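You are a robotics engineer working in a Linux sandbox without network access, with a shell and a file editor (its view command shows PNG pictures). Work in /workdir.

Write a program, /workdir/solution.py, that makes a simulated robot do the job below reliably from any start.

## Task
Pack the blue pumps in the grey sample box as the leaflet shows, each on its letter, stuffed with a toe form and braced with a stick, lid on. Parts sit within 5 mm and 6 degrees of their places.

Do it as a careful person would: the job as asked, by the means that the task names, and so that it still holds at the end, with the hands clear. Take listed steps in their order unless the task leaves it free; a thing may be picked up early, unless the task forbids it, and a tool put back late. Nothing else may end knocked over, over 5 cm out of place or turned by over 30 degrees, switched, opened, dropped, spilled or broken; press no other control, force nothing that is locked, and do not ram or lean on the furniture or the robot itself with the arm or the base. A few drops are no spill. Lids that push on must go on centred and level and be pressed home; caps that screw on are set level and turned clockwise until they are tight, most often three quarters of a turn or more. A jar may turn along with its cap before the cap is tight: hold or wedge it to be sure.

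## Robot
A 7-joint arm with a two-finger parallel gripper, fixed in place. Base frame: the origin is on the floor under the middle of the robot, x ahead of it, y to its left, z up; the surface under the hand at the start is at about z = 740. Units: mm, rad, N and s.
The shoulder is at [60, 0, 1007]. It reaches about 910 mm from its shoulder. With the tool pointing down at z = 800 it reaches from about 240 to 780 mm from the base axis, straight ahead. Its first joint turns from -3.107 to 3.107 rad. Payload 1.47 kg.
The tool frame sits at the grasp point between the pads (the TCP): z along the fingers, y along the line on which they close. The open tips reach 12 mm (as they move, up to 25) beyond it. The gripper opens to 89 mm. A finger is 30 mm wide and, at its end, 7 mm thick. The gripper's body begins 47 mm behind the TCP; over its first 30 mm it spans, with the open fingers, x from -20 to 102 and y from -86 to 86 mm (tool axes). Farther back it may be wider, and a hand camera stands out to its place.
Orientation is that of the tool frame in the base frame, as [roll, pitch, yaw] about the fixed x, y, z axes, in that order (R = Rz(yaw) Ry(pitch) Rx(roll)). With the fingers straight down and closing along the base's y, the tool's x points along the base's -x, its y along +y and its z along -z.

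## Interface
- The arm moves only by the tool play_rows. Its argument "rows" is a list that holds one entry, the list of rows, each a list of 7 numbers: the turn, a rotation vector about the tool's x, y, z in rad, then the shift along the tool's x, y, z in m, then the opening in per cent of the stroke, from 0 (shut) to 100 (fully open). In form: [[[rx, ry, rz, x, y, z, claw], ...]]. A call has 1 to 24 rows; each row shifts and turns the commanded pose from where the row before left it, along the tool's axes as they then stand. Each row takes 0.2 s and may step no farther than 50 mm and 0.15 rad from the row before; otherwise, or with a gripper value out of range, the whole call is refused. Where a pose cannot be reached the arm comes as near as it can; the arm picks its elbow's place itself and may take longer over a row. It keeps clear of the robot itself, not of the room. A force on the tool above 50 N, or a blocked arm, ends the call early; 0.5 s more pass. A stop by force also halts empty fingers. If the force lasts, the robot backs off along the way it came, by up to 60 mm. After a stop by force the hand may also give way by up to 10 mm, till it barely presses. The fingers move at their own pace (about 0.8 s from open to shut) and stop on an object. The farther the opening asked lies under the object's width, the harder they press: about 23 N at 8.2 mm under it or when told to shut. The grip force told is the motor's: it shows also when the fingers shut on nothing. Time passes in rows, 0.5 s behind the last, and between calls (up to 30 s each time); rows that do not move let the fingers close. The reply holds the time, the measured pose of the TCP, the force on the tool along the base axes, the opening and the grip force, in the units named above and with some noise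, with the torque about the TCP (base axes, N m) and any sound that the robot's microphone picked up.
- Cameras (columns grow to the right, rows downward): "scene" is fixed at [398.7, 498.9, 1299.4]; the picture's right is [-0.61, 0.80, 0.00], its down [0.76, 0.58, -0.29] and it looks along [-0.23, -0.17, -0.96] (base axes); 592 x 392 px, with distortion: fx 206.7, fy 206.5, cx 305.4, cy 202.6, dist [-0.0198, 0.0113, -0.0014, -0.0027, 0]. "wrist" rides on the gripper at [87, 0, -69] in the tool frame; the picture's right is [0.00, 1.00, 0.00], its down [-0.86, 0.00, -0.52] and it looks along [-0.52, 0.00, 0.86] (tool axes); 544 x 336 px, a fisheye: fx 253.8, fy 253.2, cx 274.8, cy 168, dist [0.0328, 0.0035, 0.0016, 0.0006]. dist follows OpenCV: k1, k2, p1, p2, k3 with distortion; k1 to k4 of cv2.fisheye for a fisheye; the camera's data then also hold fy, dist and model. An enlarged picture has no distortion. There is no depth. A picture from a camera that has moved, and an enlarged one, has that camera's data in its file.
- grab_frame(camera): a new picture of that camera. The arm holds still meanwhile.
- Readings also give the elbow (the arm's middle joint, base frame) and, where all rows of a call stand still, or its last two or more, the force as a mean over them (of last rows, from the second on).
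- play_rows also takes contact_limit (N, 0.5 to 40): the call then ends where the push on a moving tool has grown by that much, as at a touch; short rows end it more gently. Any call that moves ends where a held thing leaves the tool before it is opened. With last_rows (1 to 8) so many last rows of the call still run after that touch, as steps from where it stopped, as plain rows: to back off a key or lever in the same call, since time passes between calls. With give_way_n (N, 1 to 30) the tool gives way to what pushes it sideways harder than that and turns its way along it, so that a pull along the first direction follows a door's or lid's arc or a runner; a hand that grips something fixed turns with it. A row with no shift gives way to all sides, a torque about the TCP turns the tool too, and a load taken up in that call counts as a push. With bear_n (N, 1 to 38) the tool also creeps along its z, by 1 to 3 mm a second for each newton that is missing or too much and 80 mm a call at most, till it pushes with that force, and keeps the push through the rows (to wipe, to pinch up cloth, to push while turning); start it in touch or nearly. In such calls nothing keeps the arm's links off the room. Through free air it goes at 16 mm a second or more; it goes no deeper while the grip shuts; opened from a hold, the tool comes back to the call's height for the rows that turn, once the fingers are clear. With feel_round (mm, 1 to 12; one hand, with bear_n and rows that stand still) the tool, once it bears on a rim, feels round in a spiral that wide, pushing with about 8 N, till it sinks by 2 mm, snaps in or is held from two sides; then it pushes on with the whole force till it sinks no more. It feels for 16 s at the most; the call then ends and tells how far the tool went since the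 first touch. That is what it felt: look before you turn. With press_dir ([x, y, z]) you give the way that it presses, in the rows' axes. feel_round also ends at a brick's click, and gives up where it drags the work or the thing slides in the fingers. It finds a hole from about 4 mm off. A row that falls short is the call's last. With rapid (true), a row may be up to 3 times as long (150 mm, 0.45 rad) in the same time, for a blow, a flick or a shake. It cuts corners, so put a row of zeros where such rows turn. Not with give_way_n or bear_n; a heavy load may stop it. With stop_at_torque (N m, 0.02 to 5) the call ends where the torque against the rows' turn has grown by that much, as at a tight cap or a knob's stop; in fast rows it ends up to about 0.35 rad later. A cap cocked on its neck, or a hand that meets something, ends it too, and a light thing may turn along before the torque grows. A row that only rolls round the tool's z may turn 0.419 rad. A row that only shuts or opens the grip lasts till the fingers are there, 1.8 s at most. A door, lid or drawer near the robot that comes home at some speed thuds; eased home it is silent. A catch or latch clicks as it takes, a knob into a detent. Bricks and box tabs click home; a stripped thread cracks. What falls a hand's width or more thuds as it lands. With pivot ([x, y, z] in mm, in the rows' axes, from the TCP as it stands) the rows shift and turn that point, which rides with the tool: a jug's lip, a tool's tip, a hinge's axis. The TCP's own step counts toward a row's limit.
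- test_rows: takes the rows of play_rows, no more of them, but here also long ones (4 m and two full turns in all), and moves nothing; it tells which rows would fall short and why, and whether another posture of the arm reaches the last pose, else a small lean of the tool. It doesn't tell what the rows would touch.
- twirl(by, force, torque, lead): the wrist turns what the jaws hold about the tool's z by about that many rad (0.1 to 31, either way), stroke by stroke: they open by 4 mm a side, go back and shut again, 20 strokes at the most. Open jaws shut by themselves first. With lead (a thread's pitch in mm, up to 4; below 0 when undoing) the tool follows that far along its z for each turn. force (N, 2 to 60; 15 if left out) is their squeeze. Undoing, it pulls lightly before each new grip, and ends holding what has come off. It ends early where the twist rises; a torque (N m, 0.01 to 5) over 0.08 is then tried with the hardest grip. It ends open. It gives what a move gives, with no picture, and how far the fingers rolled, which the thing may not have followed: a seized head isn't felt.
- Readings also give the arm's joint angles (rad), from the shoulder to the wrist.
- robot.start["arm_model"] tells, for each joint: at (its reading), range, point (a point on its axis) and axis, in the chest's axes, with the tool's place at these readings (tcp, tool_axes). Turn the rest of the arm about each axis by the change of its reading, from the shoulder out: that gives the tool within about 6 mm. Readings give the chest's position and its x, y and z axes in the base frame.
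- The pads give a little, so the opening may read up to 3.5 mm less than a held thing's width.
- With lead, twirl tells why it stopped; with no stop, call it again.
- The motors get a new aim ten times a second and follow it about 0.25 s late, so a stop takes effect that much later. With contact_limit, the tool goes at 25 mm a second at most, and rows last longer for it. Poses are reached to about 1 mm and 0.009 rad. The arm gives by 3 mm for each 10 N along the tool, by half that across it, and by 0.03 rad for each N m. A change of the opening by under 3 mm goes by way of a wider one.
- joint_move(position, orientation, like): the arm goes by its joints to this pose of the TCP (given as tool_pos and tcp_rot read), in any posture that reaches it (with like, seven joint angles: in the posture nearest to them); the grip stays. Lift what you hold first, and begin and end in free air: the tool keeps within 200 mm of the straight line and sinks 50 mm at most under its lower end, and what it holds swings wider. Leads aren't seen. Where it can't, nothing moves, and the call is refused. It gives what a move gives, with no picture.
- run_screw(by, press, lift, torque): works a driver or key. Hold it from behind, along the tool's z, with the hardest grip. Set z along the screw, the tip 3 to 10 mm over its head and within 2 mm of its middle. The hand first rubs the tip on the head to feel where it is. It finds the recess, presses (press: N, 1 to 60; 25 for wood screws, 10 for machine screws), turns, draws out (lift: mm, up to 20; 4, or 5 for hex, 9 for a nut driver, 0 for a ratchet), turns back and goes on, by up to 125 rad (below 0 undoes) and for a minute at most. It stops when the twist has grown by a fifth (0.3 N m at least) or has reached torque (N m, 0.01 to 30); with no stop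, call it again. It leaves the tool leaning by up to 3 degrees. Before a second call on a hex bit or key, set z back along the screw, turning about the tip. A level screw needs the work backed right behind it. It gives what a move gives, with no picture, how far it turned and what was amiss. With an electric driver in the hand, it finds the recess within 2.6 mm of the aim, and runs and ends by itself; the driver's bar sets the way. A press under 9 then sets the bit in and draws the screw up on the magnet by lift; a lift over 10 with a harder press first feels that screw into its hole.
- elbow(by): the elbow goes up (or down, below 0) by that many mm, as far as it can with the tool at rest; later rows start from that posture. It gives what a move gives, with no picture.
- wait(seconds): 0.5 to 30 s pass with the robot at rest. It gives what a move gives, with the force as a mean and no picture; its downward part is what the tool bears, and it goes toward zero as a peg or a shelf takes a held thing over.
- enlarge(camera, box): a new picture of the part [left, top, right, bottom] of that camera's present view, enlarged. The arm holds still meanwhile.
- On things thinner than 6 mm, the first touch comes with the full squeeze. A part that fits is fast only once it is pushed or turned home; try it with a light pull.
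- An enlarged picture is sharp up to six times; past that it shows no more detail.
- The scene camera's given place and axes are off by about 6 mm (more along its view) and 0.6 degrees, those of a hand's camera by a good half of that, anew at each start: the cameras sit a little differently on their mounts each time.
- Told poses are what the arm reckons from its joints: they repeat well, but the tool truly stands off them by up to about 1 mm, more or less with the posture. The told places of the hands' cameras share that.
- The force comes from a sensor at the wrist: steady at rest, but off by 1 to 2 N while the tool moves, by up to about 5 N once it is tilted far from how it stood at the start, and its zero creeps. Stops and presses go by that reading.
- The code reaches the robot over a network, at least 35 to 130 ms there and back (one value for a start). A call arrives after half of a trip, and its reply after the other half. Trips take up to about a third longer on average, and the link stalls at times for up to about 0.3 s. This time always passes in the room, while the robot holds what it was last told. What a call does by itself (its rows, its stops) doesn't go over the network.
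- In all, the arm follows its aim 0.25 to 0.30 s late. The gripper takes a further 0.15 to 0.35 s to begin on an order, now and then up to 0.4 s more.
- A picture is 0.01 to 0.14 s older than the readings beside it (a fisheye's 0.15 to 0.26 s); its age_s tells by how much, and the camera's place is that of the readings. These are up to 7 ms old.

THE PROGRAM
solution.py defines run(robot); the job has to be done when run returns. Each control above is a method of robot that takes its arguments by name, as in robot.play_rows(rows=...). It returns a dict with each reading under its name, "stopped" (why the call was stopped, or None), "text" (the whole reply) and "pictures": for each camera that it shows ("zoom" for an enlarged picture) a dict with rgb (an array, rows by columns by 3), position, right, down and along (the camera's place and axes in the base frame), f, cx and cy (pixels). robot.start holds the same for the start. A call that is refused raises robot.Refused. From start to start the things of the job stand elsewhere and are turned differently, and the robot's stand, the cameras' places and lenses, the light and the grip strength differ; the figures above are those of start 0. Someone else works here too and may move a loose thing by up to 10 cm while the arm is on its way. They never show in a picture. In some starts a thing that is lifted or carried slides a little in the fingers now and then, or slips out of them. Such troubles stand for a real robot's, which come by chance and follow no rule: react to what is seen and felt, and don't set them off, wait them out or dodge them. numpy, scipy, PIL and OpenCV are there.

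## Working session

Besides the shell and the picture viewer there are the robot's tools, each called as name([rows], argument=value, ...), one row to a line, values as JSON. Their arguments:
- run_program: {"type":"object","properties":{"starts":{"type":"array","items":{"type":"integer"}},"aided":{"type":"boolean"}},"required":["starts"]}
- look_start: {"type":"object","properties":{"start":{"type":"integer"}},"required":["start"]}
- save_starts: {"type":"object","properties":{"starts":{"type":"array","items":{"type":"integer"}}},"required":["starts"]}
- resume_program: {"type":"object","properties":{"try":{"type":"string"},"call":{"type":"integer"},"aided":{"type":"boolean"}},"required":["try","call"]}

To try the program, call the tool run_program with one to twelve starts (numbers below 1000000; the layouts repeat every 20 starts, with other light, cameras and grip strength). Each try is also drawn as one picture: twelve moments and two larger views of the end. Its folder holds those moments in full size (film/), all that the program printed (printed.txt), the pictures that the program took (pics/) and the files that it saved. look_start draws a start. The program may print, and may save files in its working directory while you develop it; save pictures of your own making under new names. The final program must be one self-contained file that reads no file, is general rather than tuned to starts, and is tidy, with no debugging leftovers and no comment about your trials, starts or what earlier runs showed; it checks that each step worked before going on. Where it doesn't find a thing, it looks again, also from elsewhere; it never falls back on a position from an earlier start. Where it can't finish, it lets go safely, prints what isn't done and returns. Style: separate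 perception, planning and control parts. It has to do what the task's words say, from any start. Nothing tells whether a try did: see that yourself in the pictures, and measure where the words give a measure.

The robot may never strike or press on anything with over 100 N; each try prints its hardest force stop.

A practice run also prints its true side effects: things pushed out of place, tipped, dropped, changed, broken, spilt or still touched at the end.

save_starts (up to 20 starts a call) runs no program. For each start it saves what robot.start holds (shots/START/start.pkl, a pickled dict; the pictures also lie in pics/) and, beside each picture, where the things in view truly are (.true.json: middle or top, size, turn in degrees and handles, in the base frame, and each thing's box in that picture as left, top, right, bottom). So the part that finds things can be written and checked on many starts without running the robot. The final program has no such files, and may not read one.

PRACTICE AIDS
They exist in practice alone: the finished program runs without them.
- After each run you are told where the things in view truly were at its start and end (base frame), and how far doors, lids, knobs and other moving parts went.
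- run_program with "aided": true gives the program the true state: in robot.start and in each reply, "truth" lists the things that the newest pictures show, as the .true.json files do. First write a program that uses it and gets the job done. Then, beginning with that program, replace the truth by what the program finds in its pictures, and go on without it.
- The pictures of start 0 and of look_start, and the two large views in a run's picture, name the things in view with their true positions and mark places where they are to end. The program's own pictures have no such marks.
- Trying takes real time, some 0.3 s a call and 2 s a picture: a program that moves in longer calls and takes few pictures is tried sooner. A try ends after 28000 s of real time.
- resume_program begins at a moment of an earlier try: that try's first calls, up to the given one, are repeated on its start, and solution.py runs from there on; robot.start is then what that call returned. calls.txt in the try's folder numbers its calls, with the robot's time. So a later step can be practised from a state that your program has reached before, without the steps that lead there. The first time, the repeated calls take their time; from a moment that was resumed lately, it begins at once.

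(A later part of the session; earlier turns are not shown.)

```bash
cd /workdir; cat dev/src/60_control.py
```

```text
# ======================================================================================
# Control
# ======================================================================================


class Arm:
    """Moves the tool through poses and keeps the latest readings."""

    def __init__(self, robot):
        self.robot = robot
        self.claw = 100.0
        self._note(robot.start)

    def _note(self, reply):
        self.pose = shift(*reply["tool_pos"])
        self.pose[:3, :3] = Rotation.from_euler("xyz", reply["tcp_rot"]).as_matrix()
        self.force = np.array(reply["ft_force"], float)
        self.opening = float(np.clip(reply["gripper_width"], 0, FULL_OPENING))
        self.joints = np.array(reply["joint angles"], float)
        self.stopped = reply["stopped"]
        self.reply = reply

    def _rows(self, poses, step):
        rows, here = [], self.pose
        for pose in poses:
            distance, angle = gap(here, pose)
            count = int(np.ceil(max(distance / step, angle / min(0.145, step / 100)) - 0.02))
            for there in [blend(here, pose, (k + 1) / count) for k in range(count)]:
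                between = inverse(here) @ there
                rows.append([*rotation_vector(between), *between[:3, 3] / 1000, self.claw])
                here = there
        return rows

    def _move(self, control, **arguments):
        try:
            self._note(control(**arguments))
        except self.robot.Refused as refusal:
            raise Trouble(f"a move was refused ({refusal})") from None

    def _play(self, rows, **options):
        self._move(self.robot.play_rows, rows=[np.array(rows, float).tolist()], **options)

    def follow(self, poses, step=48.0, **options):
        """Goes through the poses in rows of at most `step` mm; tells whether nothing stopped it."""
        rows = self._rows(poses, step)
        for part in np.array_split(rows + [[0] * 6 + [self.claw]], len(rows) // 24 + 1) if rows else ():
            self._play(part, **options)
            if self.stopped:
                return False
        distance, angle = gap(self.pose, poses[-1])
        if distance > 7 or angle > 0.06:
            raise Trouble("the arm falls short")
        return True

    def wipe(self, goal, force):
        """Builds up a downward push on what the tool touches, keeps it on the way to the goal, and draws back."""
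        rows = [[0] * 6 + [self.claw]] * 6 + self._rows([goal], max(6, gap(self.pose, goal)[0] / 17))
        self._play(rows, bear_n=force, press_dir=(-self.pose[2, :3]).tolist())
        self._play(self._rows([self.pose @ shift(z=-35)], 7))

    def set_opening(self, opening):
        claw = float(np.clip(100 * opening / FULL_OPENING, 0, 100))
        if claw != self.claw:
            self.claw = claw
            self._play([[0] * 6 + [claw]] * 2)

    def picture(self):
        return self.robot.grab_frame(camera="wrist")["pictures"]["wrist"]

    def raise_elbow(self):
        """Brings the elbow back up if it has drifted to one side."""
        if abs(self.joints[2]) > 0.6:
            self._move(self.robot.elbow, by=300)

    def wound_up(self):
        """Whether the first and the third joint have turned far against each other."""
        return abs(self.joints[2]) > rad(80)

    def pose_at(self, joints):
        """Where the tool is, roughly, at these joint angles."""
        model = self.robot.start["arm_model"]
        pose, tool = shift(z=SHOULDER[2]), shift(*model["tcp"])
        tool[:3, :3] = Rotation.from_matrix(np.transpose(model["tool_axes"])).as_matrix()
        for angle, at, point, axis in zip(joints, model["at"], model["point"], model["axis"]):
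            pose = pose @ about(point, turn(*unit(axis) * (angle - at)))
        return pose @ tool

    def swing(self, goal, posture):
        """Goes to a pose by the joints, into the posture nearest to this one."""
        angles = Rotation.from_matrix(goal[:3, :3]).as_euler("xyz")
        self._move(self.robot.joint_move, position=goal[:3, 3].tolist(), orientation=angles.tolist(),
                   like=posture.tolist())
```

```bash
cd /workdir; cat dev/src/70_job.py | head -420
```

```text
# ======================================================================================
# The job
# ======================================================================================

ATTEMPTS = 7
SURVEYS = [[(250, 310), (190, 0), (250, -310)], [(150, -380), (240, -170), (240, 170), (150, 380)]]


class Packer:
    """Carries out the leaflet's steps and checks each of them."""

    def __init__(self, robot):
        self.arm, self.kit = Arm(robot), Kit()
        self.eye, self.ways_back, self.doubted = Eye(self.kit), {}, {}

    # Moving

    def body(self):
        body = hand(self.arm.opening)
        return body + self.kit.load.solids.at(self.kit.hold) if self.kit.load else body

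    def go(self, poses, **manner):
        if not self.arm.follow(poses, **manner):
            raise Trouble(self.arm.stopped)

    def creep(self, poses):
        self.go(poses, step=6, contact_limit=6)

    def rise(self, *ignored):
        way, _ = way_out(room(self.kit.known(self.kit.load, *ignored)), self.body(), self.arm.pose)
        self.creep(way)
        return way

    def pass_over(self, goal):
        """Goes over the table to near the goal."""
        load = self.kit.load
        first, *way = route(self.kit.station, self.body(), self.arm.pose, goal, load.sag if load else 0)
        self.creep([first])
        self.go(way, step=22 if load else 48)
        self.arm.raise_elbow()

    def unwind(self, goal):
        """Rights the shoulder if it has wound round too far to reach the goal; tells whether it did."""
        pose = unwinding_pose(goal)
        if pose is None or self.kit.load or not self.arm.wound_up():
            return False
        self.pass_over(pose)
        self.arm.swing(pose, upright_posture(pose))
        return True

    def travel(self, goal):
        self.unwind(goal)
        self.pass_over(goal)
        if self.unwind(goal):
            self.pass_over(goal)
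        self.creep([goal])

    # Looking

    def look(self):
        picture = self.arm.picture()
        if self.kit.load:
            self.kit.move(self.kit.load, self.arm.pose @ self.kit.hold)
        return self.eye.view(picture, self.arm.pose, self.arm.opening)

    def look_from(self, pose):
        self.travel(pose)
        return self.look()

    def scan(self, places, height=420):
        station = self.kit.station
        return [self.look_from(lookout(station, carry(station.pose, (x, y, 0)), height)) for x, y in places]

    def find_table(self):
        """Looks to either side until the table's edges show; returns the views."""
        start, views = to_polar(self.arm.pose)[0], []
        for bearing in np.clip(start + np.array([0, -0.4, 0.4, -0.8, 0.8, -1.4, 1.4]), -2.0, 1.7):
            pose = overhead(carry(shift(*SHOULDER[:2]) @ turn(z=bearing), (440, 0, 0)), 440)
            with contextlib.suppress(Trouble):
                self.arm.swing(pose, upright_posture(pose))
                views.append(self.look())
                if self.eye.find_table(views):
                    return views
        raise Trouble("the table is not to be seen")

    def survey(self):
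        """Finds all the things, and how the camera sits on the hand."""
        kit, eye = self.kit, self.eye
        views = self.find_table() + self.scan(SURVEYS[0])
        for part in kit.parts[1:]:
            eye.locate(part, views)
            if part is kit.lid:
                eye.balance(views)
        for part in kit.parts:
            if part.pose is None:
                self.find(part)
        eye.tell_pumps_apart(views)
        eye.calibrate(views + self.views_of_box())

    def look_round(self):
        """Finds anew the things that lie loose on the table."""
        views = self.scan(SURVEYS[0])
        for part in self.kit.loose():
            self.eye.locate(part, views)

    def views_of_box(self):
        return [self.look_from(self.kit.box.pose @ downward(0, 0, 215, spin)) for spin in (0, np.pi)]

    def inspect_box(self):
        """Views of the box from two sides, after its pose was refitted to them."""
        box = self.kit.box
        before, views = box.pose, self.views_of_box()
        self.find(box, views[-1])
        if gap(before, box.pose)[0] > 25:
            views = self.views_of_box()
        self.eye.track(box, views)
        return views

    def find(self, part, view=None):
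        """Looks for a part in the view at hand, then from above its last place, then everywhere."""
        if part.pose is not None:
            if view and self.eye.locate(part, [view], nearby=True):
                return
            above = raised(self.arm.pose, 130) if self.kit.load else lookout(self.kit.station, part.pose[:3, 3], 380)
            if self.eye.locate(part, [self.look_from(above)], nearby=True):
                return
        for places in () if self.kit.load else SURVEYS:
            if self.eye.locate(part, self.scan(places)):
                return
        raise Trouble(f"the {part.name} is not to be seen")

    def confirm(self, part):
        """Checks from here that a part and its neighbours are still where the plan has them."""
        planned, here, view = part.pose, self.arm.pose, self.look()
        self.find(part, view)
        distance, angle = gap(planned, part.pose)
        if distance > 9 or angle > rad(9) or gap(here, self.arm.pose)[0] > 3:
            raise Trouble(f"the {part.name} is not where it was")
        for other in self.eye.missed(view, self.kit.loose(part)):
            before = other.pose
            if self.eye.locate(other, [view], nearby=True) and gap(before, other.pose)[0] > 9:
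                self.find(other)
                raise Trouble(f"the {other.name} is not where it was")
        return view

    def vouch_for(self, things, view):
        """Whether a close view shows one of these things, or the first was found again where it was doubted."""
        part = things[0]
        found_again = part in self.doubted and gap(self.doubted[part], part.pose)[0] < 4
        return found_again or any(self.eye.still_there(thing, view) for thing in things)

    # Handling

    def come_down(self, part, way, opening):
        """Follows a way down to a part, looking before and after; returns how far off the plan was."""
        planned = part.pose
        self.arm.set_opening(opening)
        self.travel(way[0])
        self.confirm(part)
        self.creep([part.pose @ inverse(planned) @ pose for pose in way])
        if not self.vouch_for([part, *self.kit.riders(part)], self.look()):
            self.doubted[part] = part.pose
            raise Trouble(f"the {part.name} is not under the hand")
        return part.pose @ inverse(planned)

    def stroke(self, part, tool, slide, hover):
        """Feels for a part's top with the finger tips, and slides them along while they bear on it."""
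        self.creep([raised(tool, hover)])
        if self.arm.follow([raised(tool, -11)], step=2, contact_limit=3):
            raise Trouble(f"the {part.name} is not felt")
        self.arm.wipe(slide @ self.arm.pose, 4)

    def drag(self, part, way, tool, opening, slide):
        """Slides a part, in a pinch or under the finger tips, to where it can be gripped."""
        arm = self.arm
        tool = self.come_down(part, way, opening) @ tool
        if opening == TOUCH_OPENING:
            self.stroke(part, tool, slide, 5)
        else:
            self.creep([tool @ shift(z=-DRAG_STANDOFF), tool])
            arm.set_opening(opening - PINCH_ROOM - 6)
            arm.follow([raised(tool, 3), raised(slide @ tool, 3), slide @ tool], step=6, contact_limit=10)
            arm.set_opening(opening)
            self.go([arm.pose @ shift(z=-DRAG_STANDOFF)], step=6)
        part.pose = slide @ part.pose
        self.rise()
        self.find(part)

    def move_box(self, pinch, move):
        """Takes the box by its wall, and turns or shifts it a little."""
        arm, box = self.arm, self.kit.box
        pinch = self.come_down(box, [raised(pinch, 45), raised(pinch, 30)], 18) @ pinch
        self.creep([pinch])
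        arm.set_opening(0)
        if 1 < arm.opening < 4:
            self.go(straight(arm.pose, move @ arm.pose), step=4)
            self.kit.move(box, move @ box.pose)
        arm.set_opening(18)
        self.go([raised(arm.pose, 110)], step=12)
        self.find(box, self.look())

    def make_room(self, task):
        """Slides a part, or else the box, until the part can be gripped; returns the plan for that grip."""
        for tries_left in reversed(range(5)):
            if plan := plan_pick(self.kit, task):
                return plan
            if not tries_left:
                raise Trouble(f"the {task.part.name} does not slide")
            if plan := plan_drag(self.kit, task):
                self.drag(task.part, *plan)
            elif plan := plan_box_move(self.kit, task):
                self.move_box(*plan)
            else:
                self.look_round()
                raise Trouble(f"the {task.part.name} cannot be gripped where it lies")

    def fetch(self, task):
        arm, part = self.arm, task.part
        grip, hold, way = self.make_room(task)
        if len(task.postures) and arm.pose[2, 2] < -0.3:
            self.find(part)
            for posture in task.postures:
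                arm.swing(arm.pose_at(posture), posture)
        self.come_down(part, way, task.opening)
        tool = part.pose @ grip
        self.creep([tool @ shift(z=-task.standoff), tool])
        self.ways_back[part] = [*way, tool]
        self.close_on(task, hold)
        self.creep([raised(arm.pose, 16)])
        self.ways_back[part] = [*self.rise()[::-1], tool]

    def put_back(self):
        """Sets down what the hand holds where it was taken from."""
        kit, arm, way = self.kit, self.arm, self.ways_back[self.kit.load]
        self.travel(way[0])
        arm.follow(way, step=4, contact_limit=5)
        arm.set_opening(arm.opening + 14)
        kit.put(None, way[-1] @ kit.first_hold)
        self.go([arm.pose @ shift(z=-RETREAT)], step=5)
        self.rise()

    def close_on(self, task, hold):
        self.arm.set_opening(0)
        self.kit.take(task.part, hold)
        task.hold = hold
        if not task.fills(self.arm.opening):
            raise Trouble(f"the fingers have not closed on the {task.part.name}")

    def sight_load(self, task, view):
        """Refits the load; tells whether it is seen."""
        seen = self.eye.refit_load(view)
        if task.needs_new_grip(self.kit.hold):
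            raise Trouble(f"the {task.part.name} does not sit well in the fingers")
        return seen

    def sight_seat(self, task, view):
        """Refits the load and what guides it."""
        if not self.sight_load(task, view) and task.misses < 4:
            task.misses += 1
            raise Trouble(f"the {task.part.name} is not seen in the hand")
        for guide in task.guides:
            self.eye.track(guide, [view])
        if task.part is self.kit.lid and not self.vouch_for([task.host], view):
            doubted = task.host.pose
            self.find(task.host)
            self.doubted[task.host] = doubted
            raise Trouble("the box is not where it was")

    def deliver(self, task):
        kit, arm = self.kit, self.arm
        if task.part not in kit.sticks:  # A stick hardly shows against the table.
            self.sight_load(task, self.look())
        self.travel(raised(aloft(self.body(), task.tool_path(kit.hold)[0]), task.part.sag - SAG))
        self.sight_seat(task, self.confirm(kit.box) if task.guides else self.look())
        path = task.tool_path(kit.hold)
        self.creep([aloft(self.body(), path[0]), *path[:task.last_look + 1]])
        self.sight_seat(task, self.look())
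        path = task.tool_path(kit.hold)[task.last_look:]
        arm.follow(path, step=2, contact_limit=task.push)
        if gap(arm.pose, path[-1])[0] > task.slack:
            self.go([pose for pose in path[:0:-1] if pose[2, 3] > arm.pose[2, 3]] + path[:1], step=4)
            task.misses += 1
            raise Trouble(f"the {task.part.name} does not go in")
        arm.set_opening(task.release)
        kit.put(task.host, task.host.pose @ task.seat)
        self.go(task.lead_out(arm.pose), step=5)
        self.rise()

    def take_back(self, task):
        """Grips a part that sits badly and draws it out the way it went in."""
        tool = task.part.pose @ inverse(task.hold)
        way = [*task.lead_out(tool), tool]
        self.arm.set_opening(task.release + 3)
        self.travel(aloft(self.body(), way[0]))
        self.creep(way)
        self.close_on(task, task.hold)
        self.go(task.tool_path(task.hold)[-2::-1], step=4)

    def seated(self, task, views):
        return self.eye.track(task.part, views, SEATED) and task.in_place()

    def verify(self, task):
        """Makes sure that a part is in its place; if it is not, prepares for putting it there anew."""
        kit, part = self.kit, task.part
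        if self.seated(task, [self.look()]):
            return
        self.arm.set_opening(task.release)
        views = [*self.inspect_box(), self.look_from(aloft(self.body(), task.tool_path(task.hold)[-1]))]
        if not self.eye.find_near(part, task.host.pose @ task.seat, views):
            self.seek_lost(part)
            raise Trouble(f"the {part.name} is not in the box")
        if not task.in_place():
            if not kit.braced(part):
                self.take_back(task)
            raise Trouble(f"the {part.name} sits badly")

    def seek_lost(self, part):
        """Looks for a part that has fallen. One that is nowhere else may be on its seat after all."""
        before = dict(vars(part))
        part.fall()
        try:
            self.find(part)
        except Trouble:
            if before["host"]:
                vars(part).update(before)
            raise

    def roll_over(self, task):
        try:
            self.fetch(task)
            self.deliver(task)
        except Trouble as trouble:
            print(f"Once more: {trouble}.")
            self.back_off(task)
        if self.kit.load:
            self.put_back()
        self.seek_lost(task.part)

    def set_upright(self, block):
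        """Rolls a block that has fallen from face to face until its print is on top."""
        for rolls in range(8):
            x, y, _ = carry(inverse(self.kit.station.pose), block.pose[:3, 3])
            views = self.scan([(x, y - 45), (x, y + 45)], 300)
            if not self.eye.locate(block, views, nearby=True):
                self.find(block)
            elif block.lies_flat() and self.eye.shows_print(block, views):
                return block.keep(block.upright)
            else:
                block.keep((block.shape, block.solids))
                self.roll_over(rolling_task(self.kit, block, rolls > 0))
        raise Trouble(f"the {block.name} does not lie right side up")

    def press_home(self):
        """Presses on the lid's middle if it is down on the box; tells whether it is."""
        arm, reach = self.arm, finger_reach(TOUCH_OPENING)
        tool = shift(*carry(self.kit.lid.pose, LID_HEIGHT * UP)) @ downward(0, 0, reach, heading(self.kit.station.pose))
        home = at_height(tool, TABLE + BOX_HEIGHT + CARD + reach)
        self.travel(raised(home, 60))
        felt = not arm.follow([raised(home, 35), raised(home, -5)], step=2, contact_limit=3)
        down = felt and arm.pose[2, 3] < home[2, 3] + 3
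        if down:
            arm.wipe(arm.pose, 12)
        self.go([raised(home, 100)], step=15)
        return down

    def nudge_lid(self, across, stroke):
        start, end, from_top = plan_nudge(self.kit, across, stroke)
        self.travel(raised(start, 60))
        if from_top:
            self.stroke(self.kit.lid, start, end @ inverse(start), 12)
        else:
            self.creep([start])
            self.arm.follow([end], step=2, contact_limit=8)
            self.go([start], step=8)
        self.go([raised(start, 60)], step=12)

    def press_lid(self, task):
        """Nudges the lid off the box's rim if it rides there, and presses it home."""
        kit = self.kit
        self.arm.set_opening(TOUCH_OPENING)
        for nudge in (0, 7), (0, 7), (1, 5), (-1, 10), (0, 10), (1, 12):
            if not self.eye.find_lid_on_box(self.look_from(lookout(kit.station, kit.box.pose[:3, 3], 400))):
                self.seek_lost(kit.lid)
                raise Trouble("the lid is not on the box")
            if kit.lid.pose[2, 3] < TABLE + task.seat[2, 3] + 7 and self.press_home():
                return
            self.nudge_lid(*nudge)
        raise Trouble("the lid does not go down")

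    def back_off(self, task):
        """Gets clear after a trouble; looks for a load that is lost, and puts back one that sits badly."""
        kit, arm = self.kit, self.arm
        lost = kit.load is not None and not task.fills(arm.opening)
        if lost:
            arm.set_opening(max(task.release, arm.opening + 6))
            pose = arm.pose @ kit.hold
            over_seat = np.linalg.norm((pose - task.host.pose @ task.seat)[:2, 3]) < 60
            kit.put(task.host if over_seat else None, pose)
        self.rise(*[task.part] * lost)
        if lost and not task.part.host:
            self.seek_lost(task.part)
        if kit.load and task.needs_new_grip(kit.hold):
            task.misses += 1
            self.put_back()

    def insist(self, step, task):
        for attempt in range(ATTEMPTS):
            try:
                if attempt:
                    self.back_off(task)
                return step(task)
            except Trouble as trouble:
                print(f"Once more: {trouble}.")
        raise Trouble(f"the {task.part.name} is not packed")

    def put_in(self, task):
        if not task.part.host:
            if len(task.part.stances) > 1:
                self.set_upright(task.part)
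            if not self.kit.load:
```

```bash
cd /workdir; cat dev/src/70_job.py | tail -n +421
```

```text
                self.fetch(task)
            self.deliver(task)
        if task.part is self.kit.lid:
            self.press_lid(task)
        else:
            self.verify(task)

    def review(self, tasks):
        """Checks from afar, before the lid hides them, that the parts in the box have not been upset."""
        views = self.inspect_box()
        for task in dict.fromkeys(tasks):
            task.tolerance += task.leeway
            if not self.seated(task, views):
                self.insist(self.put_in, task)

    def pack(self):
        self.survey()
        *fillings, closing = packing_order(self.kit)
        for task in fillings:
            if task.part is self.kit.carton:
                # The lid goes out over the table's edge now, as that also makes room behind it.
                self.insist(self.make_room, closing)
            self.insist(self.put_in, task)
        self.review(fillings)
        self.insist(self.put_in, closing)

    def give_up(self):
        self.rise()
        if self.kit.load:
            self.put_back()


def run(robot):
    packer = Packer(robot)
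    try:
        packer.pack()
    except Trouble as trouble:
        kit = packer.kit
        left = [part.name for part in kit.parts[2:] if not part.host and part is not kit.rest]
        print(f"Not done: {trouble}. Still out of the box: {', '.join(left) or 'nothing'}.")
        with contextlib.suppress(Trouble):
            packer.give_up()
```

```bash
cd /workdir; tail -n 22 runs/062_start191/calls.txt | cut -c1-300; awk -F'[][|]' '$2>235 && $2<290' runs/062_start191/log.txt | cut -c1-260; cat dev/log.py | head -150
```

```text
120 257.1 s play_rows
121 257.1 s grab_frame
122 261.7 s play_rows
123 261.8 s grab_frame
124 264.3 s play_rows
125 266.2 s play_rows
126 271.5 s play_rows
127 272.9 s play_rows
128 274.9 s play_rows
129 278.9 s play_rows
130 281.1 s play_rows
131 282.6 s elbow
132 283.6 s play_rows
133 283.6 s grab_frame
134 285.7 s play_rows
135 288.4 s play_rows
136 289.6 s play_rows
137 290.8 s play_rows
138 292.0 s play_rows
139 293.2 s play_rows
140 294.4 s play_rows
141 295.5 s play_rows
[246|116]   #31 track toe form OK m0.67 n108 c0.51 (-0.5,-0.5,-0.0,-0.4|t0/0) 
[246|116] SEATED toe form est [2.1 0.7 0.2] 0.7 true [ 3.1  0.2 -0.5] 1.0
[246|117]   #32 track left pump OK m0.67 n190 c0.70 (0.6,-0.5,-0.0,0.1|t0/0) 
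[246|117] SEATED left pump est [-0.4  0.6  0.5] 0.4 true [0.3 0.7 0.5] -0.0
[246|117] FETCH toe form
[246|117] DRAG toe form
[257|121]   #33 locat toe form OK m0.72 n110 c0.93 (-0.9,-0.2,0.5,0.4|t0/0) 
[262|123]   #34 still toe form OK m0.77 n168 c0.52 (-0.9,-0.2,0.5,0.4|t0/0) fit(-0.7,-0.7,0.5,-0.4|t0/0)
[284|133]   #35 locat toe form OK m0.78 n68 c0.95 (-1.0,0.2,0.5,-0.5|t0/0) 
[288|135] PRINT Once more: the arm falls short.
[288|135] FETCH toe form
# ---- dev logging (monkeypatch)
exec(open('/workdir/dev/aid.py').read())
import pickle,traceback,time as _t
class LG: f=None; P=None; T=None; D=[]; depth=0; n=0
def log(*a):
    LG.f.write(f"[{LG.P.arm.reply['time']:.0f}|{LG.n}] "+' '.join(map(str,a))+'\n'); LG.f.flush()
def terr(part,pose=None):
    pose=part.pose if pose is None else pose
    c=[q for q in LG.T.parts if q.name==part.name and q.pose is not None]
    if not c or pose is None: return '-'
    q=min(c,key=lambda q:gap(q.pose,pose)[0]); e=min((inverse(q.pose@s)@pose for s in part.symmetries),key=lambda e:abs(heading(e)))
    return f"({e[0,3]:.1f},{e[1,3]:.1f},{e[2,3]:.1f},{np.degrees(heading(e)):.1f}|t{np.degrees(tilt(pose)):.0f}/{q.truth.get('tilt')})"
_note=Arm._note
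NAMES={'divider':'box divider','left pump':'left blue pump','right pump':'right blue pump','toe form':'pulp toe form','stick':'shoe stick','carton':'heel tip carton','sachet':'drying sachet','lid':'sample box lid'}
LG.rel=None; LG.W={}
def watch(arm,T):
    k=LG.P.kit; held=None
    if k.load:
        c=carry(arm.pose@k.hold,k.load.shape.middle); C=[t for t in T if t['name']==NAMES[k.load.name]]
        if C:
            held=min(C,key=lambda t:np.linalg.norm(c-t['centre'])); rel=carry(inverse(arm.pose),held['centre'])
            if LG.rel is not None and np.linalg.norm(rel-LG.rel)>2.5: log('  SLIDE',k.load.name,rel-LG.rel,'at',carry(inverse(k.station.pose),held['centre']).round(),'tilt',held.get('tilt'))
            LG.rel=rel
    else: LG.rel=None
    for t in T:
        if t is held or sum(u['name']==t['name'] for u in T)>1 or t['name'] in('pulp toe form','shoe stick'): LG.W.pop(t['name'],0); continue
        o=LG.W.get(t['name']); c=np.array(t['centre'],float); LG.W[t['name']]=c
        if o is not None and np.linalg.norm(c-o)>8: log('  MOVED',t['name'],c-o,'tilt',t.get('tilt'))
def note(s,r):
    _note(s,r); LG.n+=1
    if LG.P and 'truth' in r: watch(s,r['truth'])
    if s.stopped and LG.P: log('  STOP',s.stopped[11:58],'F',s.force,'w',s.opening)
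def picture(s):
    r=LG.r=s.robot.grab_frame(camera='wrist'); LG.n+=1
    if 'truth' in r:
        for p in LG.T.parts[1:]:
            if sum(t['name']==getattr(p,'truth',{}).get('name') for t in r['truth'])==2: p.pose=None
        take_truth(LG.T,r['truth'])
    return r['pictures']['wrist']
Arm._note=note; Arm.picture=picture
_fo=Arm.follow
def fo(s,poses,step=48.0,**o):
    r=_fo(s,poses,step,**o); d,a=gap(s.pose,poses[-1])
    if r and (d>2.5 or a>.02) and 'bear_n' not in o: log(f'  short {d:.1f} {a:.3f} q',np.degrees(s.joints).round().astype(int))
    return r
Arm.follow=fo
_so=Arm.set_opening
def so(s,o):
    _so(s,o)
    if o==0: log('  shut',s.opening)
Arm.set_opening=so
_look=Packer.look
def look(s):
    v=_look(s); k=s.kit
    LG.D.append(dict(pic=LG.r['pictures']['wrist'],tool=s.arm.pose.copy(),opening=s.arm.opening,truth=LG.r.get('truth'),n=LG.n,poses=[p.pose for p in k.parts],hosts=[k.parts.index(p.host) if p.host else None for p in k.parts],load=k.parts.index(k.load) if k.load else None,hold=k.hold,mount=s.eye.mount,tone=s.eye.tone))
    return v
Packer.look=look
_fit=fit
def fit(views,guess,others):
    g=_fit(views,guess,others); LG.G.append(g); return g
LG.G=[]
def wrap_eye(name):
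    f=getattr(Eye,name)
    def g(s,*a,**k):
        LG.G=[]; h=s.kit.hold; x=''; r=f(s,*a,**k); p=s.kit.load if name=='refit_load' else s.kit.lid if name=='find_lid_on_box' else a[0]
        b=max(LG.G,key=lambda g:g.merit)
        if name=='refit_load': x=f'dh {(s.kit.hold[:3,3]-h[:3,3])} {np.degrees(rotation_vector(s.kit.hold@inverse(h)))}'
        if name=='still_there': x='fit'+terr(p,b.pose)
        if name=='locate' and len(p.stances)>1: x=str((p.shape.high-p.shape.low).round())
        if len(LG.D)>6 or not r: log(f'  #{len(LG.D)-1}',name[:5],p.name,'OK' if r else 'FAIL',f'm{b.merit:.2f} n{b.seen:.0f} c{b.colour:.2f}',terr(p),x)
        return r
    setattr(Eye,name,g)
for n_ in ('find_near','locate','track','refit_load','still_there','find_lid_on_box'): wrap_eye(n_)
def wrap_job(name,after=None):
    f=getattr(Packer,name)
    def g(s,*a,**k):
        t=a[0] if a and isinstance(a[0],Task) else None
        if not after: log(name.upper(),t.part.name if t else a[0].name if a and isinstance(a[0],Part) else '')
        try: return f(s,*a,**k)
        finally:
            if after: log(name.upper(),after(s,t))
    setattr(Packer,name,g)
def true_misfit(s,t):
    def tr(p):
        c=[q for q in LG.T.parts if q.name==p.name and q.pose is not None]
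        return min(c,key=lambda q:gap(q.pose,p.pose)[0]).pose if c else p.pose
    seat=tr(t.host)@t.seat; e=inverse(seat)@t.part.nearest(tr(t.part),seat); m=inverse(t.host.pose@t.seat)@t.part.nearest(t.part.pose,t.host.pose@t.seat)
    return f'{t.part.name} est {m[:3,3]} {np.degrees(heading(m)):.1f} true {e[:3,3]} {np.degrees(heading(e)):.1f}'
for n_ in ('roll_over','set_upright','drag','fetch','deliver','press_lid','move_box','nudge_lid','take_back','review','give_up','put_back'): wrap_job(n_)
wrap_job('seated',true_misfit)
wrap_job('survey',lambda s,t:' '.join(p.name[:7]+terr(p).split('|')[0] for p in s.kit.parts[1:]))
_init=Packer.__init__
def init(s,r): _init(s,r); LG.P=s
Packer.__init__=init
_run=run
def run(robot):
    global print
    LG.f=open('log.txt','w'); LG.T=Kit(); LG.D=[]; LG.n=-1; LG.P=None
    print=lambda *a: log('PRINT',' '.join(map(str,a))[:90])
    try: _run(robot)
    except Exception: log('CRASH',traceback.format_exc()[-900:])
    finally:
        log('END cpu',round(_t.process_time())); pickle.dump(LG.D,open('data.pkl','wb'))
_uw=Packer.unwind
def uw(s,g):
    q=np.degrees(s.arm.joints).round().astype(int); r=_uw(s,g)
    if r: log('UNWIND',q,'->',np.degrees(s.arm.joints).round().astype(int))
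    return r
Packer.unwind=uw
_tv=Packer.travel
def tv(s,g):
    _tv(s,g)
    if abs(s.arm.joints[2])>.6: log('  q',np.degrees(s.arm.joints).round().astype(int),'r',round(to_polar(g)[1]))
Packer.travel=tv
```

```bash
cd /workdir; cat dev/src/50_planning.py | head -330
```

```text
# ======================================================================================
# Planning
# ======================================================================================

DOWN = turn(x=np.pi)
ARM_LENGTH, WRIST_BACK, WRIST_SIDE = 648.0, 247.0, 76.0
SPIN_LIMIT = rad(168)
SAFE_HEIGHT = TABLE + BOX_HEIGHT + 18
WIDE_BERTH = 25.0
TOUCH_OPENING = 4.0
RETREAT, DRAG_STANDOFF, PINCH_ROOM = 28.0, 36.0, 18.0
UNFIT = 100.0
DITHER = [(0, 0), (0, 0), (1.5, 1.5), (-1.5, -1.5), (1.5, -1.5), (-1.5, 1.5)]
# The stand's plate, the arm's foot, and the mast on the plate.
ROBOT_SOLIDS = [(-135, 165, -130, 215, 0, TABLE), (-15, 135, -75, 75, 0, 1100), (-127, -77, 143, 193, 0, 1600)]
MAST = np.array([-102.0, 168.0])


class Trouble(Exception):
    """A step did not go as planned."""


def downward(x=0.0, y=0.0, z=0.0, spin=0.0):
    """The tool pointing down, with its camera standing out toward the direction `spin`."""
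    return shift(x, y, z) @ turn(z=spin) @ DOWN


def to_polar(tool):
    """A tool pose as bearing, radius, height, spin from that bearing, and lean after that spin."""
    offset = tool[:3, 3] - SHOULDER
    bearing = np.arctan2(offset[1], offset[0])
    local = turn(z=-bearing) @ tool
    lean = unit(np.cross(-UP, local[:3, 2])) * (np.pi - tilt(local))
    spin = heading(turn(*-lean) @ local)
    return np.array([bearing, np.hypot(*offset[:2]), tool[2, 3], spin, *carry(turn(z=-spin), lean)[:2]])


def from_polar(polar):
    bearing, radius, height, spin, *lean = polar
    return (shift(*SHOULDER[:2]) @ turn(z=bearing) @ shift(radius, 0, height)
            @ turn(z=spin) @ turn(*lean) @ DOWN)


def overhead(point, height):
    """The tool pose in which the camera looks straight down on a point from this height."""
    bearing, radius, *_ = to_polar(downward(*point))
    return from_polar([bearing, radius - 39, TABLE + height - 104, 0, 0, -rad(31)])


def lookout(station, point, height):
    """A pose over the free part of the table from which the camera has a good view of a point."""
    x, y, _ = carry(inverse(station.pose), point)
    return overhead(carry(station.pose, (np.clip(x, 60, 250), np.clip(y, -380, 380), 0)), height)


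def spare_reach(tool):
    """By how much the arm is longer than it has to be for this pose."""
    back = carry(inverse(tool), SHOULDER) + WRIST_BACK * UP
    return ARM_LENGTH - np.hypot(np.hypot(*back[:2]) - WRIST_SIDE, back[2])


def strain(tool):
    """Zero for a pose that the arm takes with ease, and more the nearer it is to its limits."""
    _, radius, _, spin, *_ = to_polar(tool)
    past_mast = np.linalg.norm(carry(tool, -WRIST_BACK * UP)[:2] - MAST)
    return (max(0, 14 - spare_reach(tool)) + max(0, 190 - radius) + max(0, 185 - past_mast) / 3
            + max(0, np.degrees(abs(spin) - SPIN_LIMIT)))


def upright_posture(tool):
    """Joint angles, roughly, with the elbow up over the line from the shoulder to the wrist."""
    bearing, _, _, spin, *_ = to_polar(tool)
    return np.array([bearing, -0.2, 0, 2.0, 0, 1.3, -spin])


def unwinding_pose(goal):
    """On the way to a far goal, the pose in which the shoulder can spin with the tool nearly at rest."""
    bearing, radius, _, spin, *_ = to_polar(goal)
    far = radius > 540 and goal[2, 2] < -0.3
    return from_polar([bearing, 495, TABLE + 240, spin, 0, 0]) if far else None


def levelling_postures(station):
    """Joint angles that lay the tool level at the table's left, the elbow passing ahead of the mast."""
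    postures = rad(np.linspace((-40, 0, 90, 115, -20, 60, 10), (28, 48, 82, 128, -113, 133, 44), 3))
    postures[:, 0] += heading(station.pose)
    return postures


@functools.lru_cache(64)
def hand(opening):
    return Solids.within(hand_bounds(opening))


def room(parts):
    """The blocks that the hand and its load have to keep clear of."""
    return sum((part.solids.at(part.pose) for part in parts), Solids.within(ROBOT_SOLIDS))


def straight(start, goal, step=15.0):
    """Poses along the straight way, the goal included."""
    distance, angle = gap(start, goal)
    count = max(1, int(np.ceil(max(distance / step, angle / 0.1))))
    return [blend(start, goal, (k + 1) / count) for k in range(count)]


def sweep(start, goal):
    """Poses along a way round the robot on which the wrist stays within its range."""
    a, b = to_polar(start), to_polar(goal)
    span = np.abs(b - a)
    count = max(1, int(np.ceil(max(gap(start, goal)[0] / 36, (span[0] + np.linalg.norm(span[3:])) / 0.14))))
    return [from_polar(a + (b - a) * (k + 1) / count) for k in range(count)]


def route(station, body, start, goal, sag):
    """A sweep whose ends have straight ways to the two poses.

    It stays well clear of the furniture, and of loose things wherever they may have been moved,
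    even if the load sags by `sag` in the fingers.
    """
    layer = Solids.within([-40, TABLE_DEPTH, -900, 900, 0, BOX_HEIGHT + 10 + sag - WIDE_BERTH])
    fixed = room([station]) + layer.at(station.pose)

    def ends(pose):
        needed = min(WIDE_BERTH, fixed.clearance(body, [pose])) - 1
        for offset in itertools.product((0, -90, -180, -280), (0, 90, -90), (0, 26, 60, 106, 130)):
            end = shift(*station.pose[:3, :3] @ offset) @ pose
            leg = straight(pose, end)
            if (max(map(strain, leg)) <= strain(pose) + 4 and fixed.clearance(body, [end]) >= WIDE_BERTH
                    and fixed.clearance(body, leg) >= needed):
                yield np.linalg.norm(offset), end

    pairs = sorted(itertools.product(ends(start), ends(goal)), key=lambda pair: pair[0][0] + pair[1][0])
    for (_, first), (_, last) in pairs:
        way = sweep(first, last)
        if min(map(spare_reach, way)) > 3 and fixed.clearance(body, way) >= WIDE_BERTH - 1:
            return [first, *way]
    raise Trouble("there is no clear way")


def aloft(body, pose):
    """The pose, raised until the hand and its load are at the travelling height."""
    return raised(pose, max(0, SAFE_HEIGHT - body.at(pose).lowest()))


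def way_out(obstacles, body, first):
    """Poses that lead from close work up to the travelling height, and how clear they stay."""
    enough = min(8, obstacles.clearance(body, [first]) - 1)
    options = []
    for distance, bearing in [(0, 0), *itertools.product((35, 70, 110), np.arange(8) * np.pi / 4)]:
        aside = shift(distance * np.cos(bearing), distance * np.sin(bearing)) @ first
        way = [first, aside, aloft(body, aside)]
        margin = obstacles.clearance(body, straight(first, aside) + straight(aside, way[2]))
        margin = min(margin, 12 - strain(aside), 12 - strain(way[2]))
        if margin >= enough:
            return way, margin
        options.append((margin - distance / 30, len(options), way, margin))
    return max(options)[2:]


def awkwardness(obstacles, body, poses):
    """Zero for roomy poses within easy reach, and UNFIT or more for those that cannot be taken."""
    clearance, effort = obstacles.clearance(body, poses), max(map(strain, poses))
    return max(0, 12 - clearance) + effort + UNFIT * (clearance < 3 or effort > 8)


def about(point, rotation):
    """The pose that turns about an axis through this point."""
    return shift(*point) @ rotation @ shift(*np.negative(point))


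class Task:
    """How a part is gripped, and how it gets to its seat in the part that takes it, its host.

    `grips` are (cost, tool pose in the part's frame).  `lead_in` lists the part's poses in the
    host's frame; it is looked at in the one numbered `last_look`, and let go in the last one.
    `openings` are those before the grip, in it and after it.  The lead-in ends at a push of `push`,
    and may end `slack` short.  A part that cannot be gripped where it lies is dragged by one of its
    `handholds` (x, y, height of the tips, direction, width) or, failing that, by one of its `tops`.
    On a rounded top the fingers have to `overreach`, so that they bear on the far slope.
    The part may be seen `tolerance` off its seat, and by `leeway` more from afar.
    """

    def __init__(self, part, host, seat, grips, openings, lead_in):
        self.part, self.host, self.seat, self.grips = part, host, seat, grips
        self.opening, self.width, self.release = openings
        self.lead_in, self.last_look = lead_in, 0
        self.turns = [(0, symmetry) for symmetry in part.symmetries]
        self.standoff, self.postures, self.guides = 32, [], [host]
        self.push, self.slack, self.graze, self.tolerance, self.leeway = 3, 5, 0, 4.2, 2.3
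        self.handholds, self.tops, self.overreach = [], [], 0
        self.hold, self.misses = None, 0

    def fills(self, opening):
        """Whether shut fingers that stand this far apart can have the part between them."""
        return max(0.5 * self.width, self.width - 4) < opening < self.width + 2.5

    def needs_new_grip(self, hold):
        """Whether the part has slid in the fingers, or missed its seat so often that the grip is in doubt."""
        pads = shift(z=12)
        distance, angle = gap(pads, hold @ inverse(self.hold) @ pads)
        return self.misses == 3 or self.misses < 2 and (distance > 8 or angle > rad(12))

    def aim(self):
        return self.host.pose

    def tool_path(self, hold):
        """The tool's poses along the lead-in, a little to another side after each miss."""
        aim = self.aim() @ shift(*DITHER[self.misses % len(DITHER)])
        return [aim @ pose @ inverse(hold) for pose in self.lead_in]

    def lead_out(self, tool):
        """The tool's poses after it has let go."""
        return [tool @ shift(z=-RETREAT)]

    def in_place(self):
        """Whether the part is on its seat, with a margin for the error of seeing it."""
        seat = self.host.pose @ self.seat
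        off = inverse(seat) @ self.part.nearest(self.part.pose, seat)
        angle = np.arccos(min(off[0, 0], 1)) if self.part.name == "stick" else gap(np.eye(4), off)[1]
        return np.linalg.norm(off[:3, 3]) < self.tolerance and angle < rad(5.2)


def divider_task(kit):
    """The divider passes the box's rim over the pockets, and only then moves back into the bay."""
    grips = [(cost, symmetry @ downward(x, 0, z)) for symmetry in kit.divider.symmetries
             for cost, x, z in ((0, 50, 72), (3, 50, 82), (5, 85, 82))]
    seat = shift(BAY_MIDDLE, 0, CARD)
    lead_in = [shift(x, 0, z) @ seat for x, z in ((9, 74), (-1, 68), (0, 45), (0, -0.5))]
    task = Task(kit.divider, kit.box, seat, grips, (17, 2.6, 14), lead_in)
    task.slack = 8
    task.handholds = [(x, 0, 57, 0, 2.6) for x in (-100, -50, 0, 50, 100)]
    return task


def pump_task(kit, pump, side):
    """A pump is pinched by that wall of its heel cup which will face the divider.

    It comes down in the middle of its lane, so that its widest part passes the box's rim and the divider.
    """
    seat = shift(BAY_MIDDLE, side * SHOE_LANE, CARD) @ turn(z=np.pi * (side < 0))
    grips = [(cost, downward(-68, -26.3, 69.4, rad(spin))) for cost, spin in ((0, 6), (8, 186))]
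    lead_in = [seat @ shift(0, y, z) for y, z in ((4 * side, 62), (1, 14), (1, -0.5))]
    task = Task(pump, kit.box, seat, grips, (24, 5.7, 9), lead_in)
    task.handholds = [(-72, 26.5, 45, 0, 6), (-72, -26.5, 45, 0, 6), (-92, 0, 42, 0, 59), (50, -5 * side, 4, 0, 68)]
    task.last_look, task.tolerance, task.leeway = 1, 3.7, 2.8
    return task


def form_task(form, pump, side):
    """A form is held by its fork and slid down the insole, rolled so that the hand clears the box."""
    y, angle = -4.3 * side, rad(5 if side > 0 else 8)
    roll = about((10, 0, 0), turn(z=-0.4 * angle)) @ about((0, 0, 12), turn(x=angle))
    grips = [(cost + lean / 3, about((-12.5, 0, 23), turn(y=rad(lean))) @ downward(-28, 0, 47.9, spin))
             for cost, spin in ((0, np.pi), (8, 0)) for lean in (0, 10, 20)]
    lead_in = [shift(x, y, z) @ about((-11, 0, 0), turn(y=rad(dive))) @ roll
               for x, z, dive in ((12, 27, 6), (28, 20, 7), (43, 13.5, 4), (55, 9.3, 0))]
    task = Task(form, pump, shift(53, y, 5.5), grips, (29, 18, 23), lead_in)
    task.handholds = [(0.7, 0, 3.5, 90, 61.5), (-24, 0, 14, 0, 18)]
    task.tops, task.overreach = [(4, 0, 20), (9, 0, 19)], 14
    task.push, task.slack = 5, 6.5
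    return task


class Bracing(Task):
    """A stick comes down ahead of its seat, to pass the heel cup's rim, and drops into the fork."""

    def __init__(self, stick, form, pump, side):
        seat = shift(39.5, -4.3 * side, 26) @ turn(y=rad(9)) @ shift(-75)
        lead_in = [shift(x, 0, z) @ seat @ turn(x=rad(10)) for x, z in ((6, 17), (0, 10), (0, 0))]
        grips = [(0, downward(24, 0, 19.7)), (1, downward(20, 0, 19.7)), (6, downward(22, 0, 22.2))]
        super().__init__(stick, pump, seat, grips, (20, 7, 13), lead_in)
        self.turns = [(abs(roll) / 10, flip @ turn(x=rad(roll)))
                      for flip in stick.symmetries for roll in range(-30, 31, 6)]
        self.guides, self.slack, self.graze, self.leeway = [pump, form], 8, 2.5, 0.3
        self.handholds = [(x, 0, -2.6, 0, 7) for x in (-60, 0, 60)]

    def aim(self):
        """The pump's frame, turned about the stick's rear end so that the stick points at the fork."""
        pump, form = self.guides
        rear, fork = carry(self.seat, (-75, 0, 0)), carry(inverse(pump.pose) @ form.pose, (-20, 0, 25))
        return pump.pose @ about(rear, turn(z=np.clip((fork - rear)[1] / 140, -0.05, 0.05)))


def block_task(part, host, seat, grips, drop):
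    """A block is held by its ends, and let go `drop` mm over its seat."""
    length, width, height = part.shape.high - part.shape.low
    task = Task(part, host, seat, grips, (length + 14, length, length + 6), [raised(seat, 18), raised(seat, drop)])
    task.handholds = [(0, 0, 4, 90, length), *((x * length, 0, 4, 0, width) for x in (-0.28, 0, 0.28))]
    task.tops, task.tolerance = [(x * length, 0, height) for x in (-0.28, 0, 0.28)], 5
    return task


def pocket_task(kit, part, side, tips, drop):
    """A thing for a pocket is held with the finger tips `tips` mm over its foot."""
    seat = shift(POCKET_X, side * POCKET_Y, POCKET_FLOOR) @ turn(z=np.pi / 2)
    grips = [(abs(lean) / 3, shift(z=tips + 15.5 * abs(np.sin(rad(lean)))) @ turn(x=rad(lean))
              @ downward(0, 0, finger_reach(2 * part.shape.high[0]), spin))
             for spin in (np.pi / 2, -np.pi / 2) for lean in (0, 10, -10, 20, -20) if abs(lean) <= 2 * tips]
    return block_task(part, kit.box, seat, grips, drop)


def rolling_task(kit, part, onward):
    """A block is set down on a free spot, leaning so far over an edge that it tips on to its next face.

    It rolls about its own x if it has to go `onward`, and otherwise either way.
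    """
    length, width, height = part.shape.high - part.shape.low
    grip = shift(z=9) @ turn(x=rad(-24)) @ downward(0, 0, finger_reach(length), np.pi / 2)
    tipping = about((0, -width / 2, 0), turn(x=np.arctan2(width, height) + rad(20)))
    fixed, loose, body = room([kit.station]), room(kit.loose(part)), hand(length + 14)

    def cost(spot):
        tools = [kit.station.pose @ spot @ pose @ shift(z=z) for pose in (grip, tipping @ grip) for z in (0, -RETREAT)]
        return (3 * awkwardness(fixed, body, [raised(tool, 6) for tool in tools])
                + max(0, 50 - loose.clearance(body, tools)) + gap(tools[0], part.pose)[0] / 50)

    spots = [shift(x, y) @ turn(z=rad(angle)) for x in (100, 160, 220) for y in range(-360, 361, 90)
             for angle in range(0, 360, 45)]
    task = block_task(part, kit.station, min(spots, key=cost) @ tipping, [(0, grip)], 1)
    task.turns, task.guides = task.turns[:1 if onward else 2], []
    return task


class Closing(Task):
    """The lid is held by one end and hooked over the box's far end, one corner after the other."""

    def __init__(self, kit):
        def tilted(ahead, above, roll=0, swerve=0):
            end = LID_LENGTH / 2 - CARD
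```

```bash
cd /workdir; cat dev/src/50_planning.py | tail -n +331
```

```text
            return (shift(ahead - end, 0, BOX_HEIGHT + above) @ turn(z=swerve / LID_LENGTH)
                    @ turn(y=rad(9)) @ turn(x=rad(roll)) @ shift(end))

        pinch = shift(z=-finger_reach(LID_HEIGHT))
        grips = [(abs(skew) / 3, shift(14 - LID_LENGTH / 2, 0, LID_HEIGHT / 2) @ turn(z=rad(skew))
                  @ turn(y=np.pi / 2) @ turn(z=np.pi / 2) @ pinch) for skew in range(-12, 17, 4)]
        lead_in = [tilted(8, 68, 5, -8), tilted(8, 46.5, 5, -8), tilted(8, 46.5, 5, 3.5), tilted(8, 38, 0, 2),
                   tilted(6, 27), tilted(1.5, 27)]
        seat = shift(z=BOX_HEIGHT + CARD - LID_HEIGHT)
        super().__init__(kit.lid, kit.box, seat, grips, (50, LID_HEIGHT, 50), lead_in)
        self.standoff, self.postures, self.guides = 45, levelling_postures(kit.station), []
        self.tops = [(x, y, LID_HEIGHT) for x, y in ((0, 0), (70, 0), (-70, 0), (0, 50), (0, -50))]

    def lead_out(self, tool):
        """The lower finger slopes down before it is drawn out, or the lid's wall catches on its tip."""
        wall = carry(self.host.pose, (-LID_LENGTH / 2, 0, BOX_HEIGHT + 18))
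        sloped = about(wall, turn(*self.host.pose[:3, 1] * rad(20))) @ tool
        return [sloped, sloped @ shift(z=-RETREAT)]


def packing_order(kit):
    """The leaflet's steps. The left pump and the carton go on the box's +y side.

    A pump's step comes up again after its form's, since the form may push it along as it slides in.
    """
    sides = (1, -1)
    pumps = [pump_task(kit, pump, side) for pump, side in zip(kit.pumps, sides)]
    forms = map(form_task, kit.forms, kit.pumps, sides)
    return [divider_task(kit), *pumps, *itertools.chain(*zip(forms, pumps)),
            *map(Bracing, kit.sticks, kit.forms, kit.pumps, sides),
            pocket_task(kit, kit.carton, 1, 13, -0.5), pocket_task(kit, kit.sachet, -1, 8.5, 3.5),
            Closing(kit)]


def seating_cost(kit, task, hold):
    """How awkward it is to bring a part to its seat when it sits in the hand like this."""
    path, body = task.tool_path(hold), hand(task.release)
    path += task.lead_out(path[-1])
    snug = room([kit.box]).clearance(body, path)
    return awkwardness(room([kit.station]), body, path) + max(0, -snug) + UNFIT * (snug < -4)


def rank_grips(kit, task, pose):
    """(cost, tool pose in the part's frame, resulting hold) for a part in this pose, best first."""
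    around, body = room(kit.known(task.part)), hand(task.opening)
    options = []
    for (cost, grip), (extra, turned) in itertools.product(task.grips, task.turns):
        tool = pose @ turned @ grip
        cost += extra + awkwardness(around, body, [raised(tool, task.graze), tool @ shift(z=-task.standoff)])
        if cost < UNFIT:
            options.append((cost + seating_cost(kit, task, inverse(grip)), turned @ grip, inverse(grip)))
    return sorted((option for option in options if option[0] < UNFIT), key=lambda option: option[0])


def plan_pick(kit, task):
    """The grip, the hold and the way down to it, for a part as it lies; None if there is none."""
    around = room(kit.known(task.part))
    for _, grip, hold in rank_grips(kit, task, task.part.pose)[:6]:
        way, margin = way_out(around, hand(task.opening), task.part.pose @ grip @ shift(z=-task.standoff))
        if margin > 2:
            return grip, hold, way[::-1]
    return None


def helpful_slides(kit, task):
    """Shifts across the table after which a part can be gripped, best first."""
    part = task.part
    around, loose = room(kit.known(part)), room(kit.known(part, kit.station))

    def room_along(poses):
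        return min(7, loose.clearance(part.solids, poses), around.clearance(part.solids, [raised(p, 8) for p in poses]))

    options, needed = [], room_along([part.pose]) - 1
    for bearing in np.arange(24) * np.pi / 12:
        for distance in range(20, 200, 12):
            slide = shift(*kit.station.pose[:3, :3] @ (distance * np.cos(bearing), distance * np.sin(bearing), 0))
            x, y, _ = carry(inverse(kit.station.pose) @ slide @ part.pose, part.shape.corners).T
            if (x.mean() < max(45, 0.35 * np.ptp(x)) or np.abs(y).max() > TABLE_SIDE + 4
                    or room_along([slide @ part.pose]) < needed):
                break
            options += [(cost + distance / 25, slide) for cost, *_ in rank_grips(kit, task, slide @ part.pose)[:1]]
    return sorted(options, key=lambda option: option[0])


def plan_nudge(kit, across, stroke):
    """Where the fingers begin and end a push on a lid that rides on the box's rim, and whether from on top.

    The push goes toward the edge that rides, an end first, or, with `across` at 1 or -1, along that edge.
    It is made on the lid's side if there is room for that.
    """
    lid, half = kit.lid.pose, np.array([LID_LENGTH, LID_WIDTH]) / 2
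    rise = 2 * half * lid[2, :2]
    need = rise + carry(inverse(lid), kit.box.pose[:3, 3] + BOX_HEIGHT * UP)[:2]
    end_rides = (lid[2, 3] > TABLE + BOX_HEIGHT - 7 or abs(rise[0]) > 14) and abs(need[0]) > 2
    uphill = np.sign(need) * np.eye(2)[0 if end_rides else np.abs(need).argmax()]
    way = across * np.array([-uphill[1], uphill[0]]) if across else uphill
    toward, reach = turn(z=heading(lid) + np.arctan2(way[1], way[0])), finger_reach(TOUCH_OPENING)
    side = shift(*carry(lid, (*half * (0.6 * abs(across) * uphill - way), LID_HEIGHT - 12))) @ toward
    options = [[side @ downward(x - 15.5, 0, reach, spin) for x in (-12, stroke)] for spin in (0, np.pi)]
    costs = [awkwardness(room([kit.station]), hand(TOUCH_OPENING), poses) for poses in options]
    if min(costs) < 8:
        return *options[np.argmin(costs)], False
    top = shift(*carry(lid, (*0.75 * half * uphill, LID_HEIGHT))) @ downward(0, 0, reach, heading(kit.station.pose))
    return top, shift(*toward[:3, 0] * (stroke + 3)) @ top, True


def leaning(x, y, z, spin, lean, cant, width):
    """The tool with its lowest point at height z, leaning along its fingers' faces and canted across them."""
    tool = (shift(x, y) @ turn(z=rad(spin)) @ turn(y=rad(lean)) @ turn(x=rad(cant))
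            @ downward(-10 * np.sign(lean), 0, finger_reach(width)))
    return raised(tool, z - hand(width).at(tool).lowest())


def grasps(task, between):
    """(cost, tool pose in the part's frame, opening) for ways to pinch a part or to bear on it.

    The tool's angles come from a grid, which is shifted by the shares `between` of its steps.
    """
    def grid(*ranges):
        return itertools.product(*(np.add(values, share * values.step) for values, share in zip(ranges, between)))

    for x, y, z, spin, width in task.handholds:
        tip, inner = finger_reach(width), max(0, width / 2 - 4)
        pads = [Solids.within([-11, 11, side * inner, side * inner, tip - 30, tip - 4.5]) for side in (1, -1)]
        for flip in 0, 180:
            for skew, lean, cant in grid(range(-20, 21, 10), range(-60, 61, 15), range(-21, 22, 7)):
                tool = leaning(x, y, z + abs(cant) / 7, spin + flip + skew, lean, cant, width)
                if all(task.part.solids.clearance(pad, [tool]) < 0 for pad in pads):
                    yield (lean / 20) ** 2 + abs(skew) / 4 + abs(cant) / 3, tool, width + PINCH_ROOM
    for top in task.tops:
        for spin, lean, cant in grid(range(0, 360, 30), range(-63, 64, 9), range(-20, 21, 20)):
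            cost = 30 + np.hypot(*top[:2]) / 5 + (abs(lean) + abs(cant)) / 3
            tool = leaning(*top, spin, lean, cant, TOUCH_OPENING)
            yield cost, shift(*task.overreach * tool[:2, 2]) @ tool, TOUCH_OPENING


def clear_grasps(kit, task, between):
    """(cost, tool pose, opening) for those grasps that the hand has room for, best first."""
    part, around, options = task.part, room(kit.known(task.part)), []
    for cost, grasp, opening in grasps(task, between):
        tool, body, hover = part.pose @ grasp, hand(opening), 2 * (opening == TOUCH_OPENING)
        if strain(tool) < 8 and part.solids.clearance(body, [raised(grasp, 3 + 2.5 * hover)]) > 2:
            way_in = [tool @ shift(z=-DRAG_STANDOFF), raised(tool, task.graze + hover)]
            cost += abs(to_polar(tool)[3]) + awkwardness(around, body, way_in)
            options += [(cost, tool, opening)] * int(cost < UNFIT)
    return sorted(options, key=lambda option: option[0])


def plan_drag(kit, task):
    """The way down, the grasp, its opening and the slide that bring a part out; None if there are none."""
    around, loose = room(kit.known(task.part)), room(kit.known(task.part, kit.station))
    slides, plans = helpful_slides(kit, task), []
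    for between in itertools.product((0, -0.5), repeat=3) if slides else ():
        for cost, tool, opening in clear_grasps(kit, task, between)[:12]:
            way, margin = way_out(around, hand(opening), tool @ shift(z=-DRAG_STANDOFF))
            for extra, slide in slides[:12] if margin > 2 else ():
                path = [raised(pose, task.graze) for pose in straight(tool, slide @ tool)]
                extra += sum(awkwardness(things, hand(opening), path) for things in (around, loose))
                extra += task.overreach * (1 + unit(slide[:3, 3]) @ tool[:3, 2])
                plans += [(cost + extra, way[::-1], tool, opening, slide)] * int(extra < UNFIT)
        if plans:
            return min(plans, key=lambda plan: plan[0])[1:]
    return None


def box_moves(kit):
    """Small moves of the box, least first, after which it stands clear and the lid's seat is in reach."""
    box, closing = kit.box, Closing(kit)
    tool = closing.tool_path(inverse(closing.grips[1][1]))[-1]
    around, outline = room(kit.known(box)), kit.lid.solids.at(closing.seat) + box.solids.at(raised(np.eye(4), 8))
    offsets = [(0, 0), (-15, 0), (-30, 0), (-42, 0), (-30, 30), (-30, -30), (0, 42), (0, -42)]
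    for (x, y), angle in sorted(itertools.product(offsets, range(0, 21, 5)), key=lambda m: np.hypot(*m[0]) + 3 * m[1]):
        move = shift(*kit.station.pose[:3, :3] @ (x, y, 0)) @ about(box.pose[:3, 3], turn(z=rad(angle)))
        if (x or angle or y) and strain(move @ tool) == 0 and around.clearance(outline, [move @ box.pose]) > 6:
            yield move


def plan_box_move(kit, task):
    """A pinch on the box's near wall, and a move of the box that makes way for a part; None if none does."""
    box, start = kit.box, kit.box.pose
    pinch = min((start @ downward(0, 1 - BOX_WIDTH / 2, BOX_HEIGHT + 10, spin) for spin in (0, np.pi)), key=strain)
    for move in box_moves(kit):
        kit.move(box, move @ start)
        helps = plan_pick(kit, task) or len(clear_grasps(kit, task, (0, 0, 0))) > 2 and helpful_slides(kit, task)
        kit.move(box, start)
        if helps:
            return pinch, move
    return None
```

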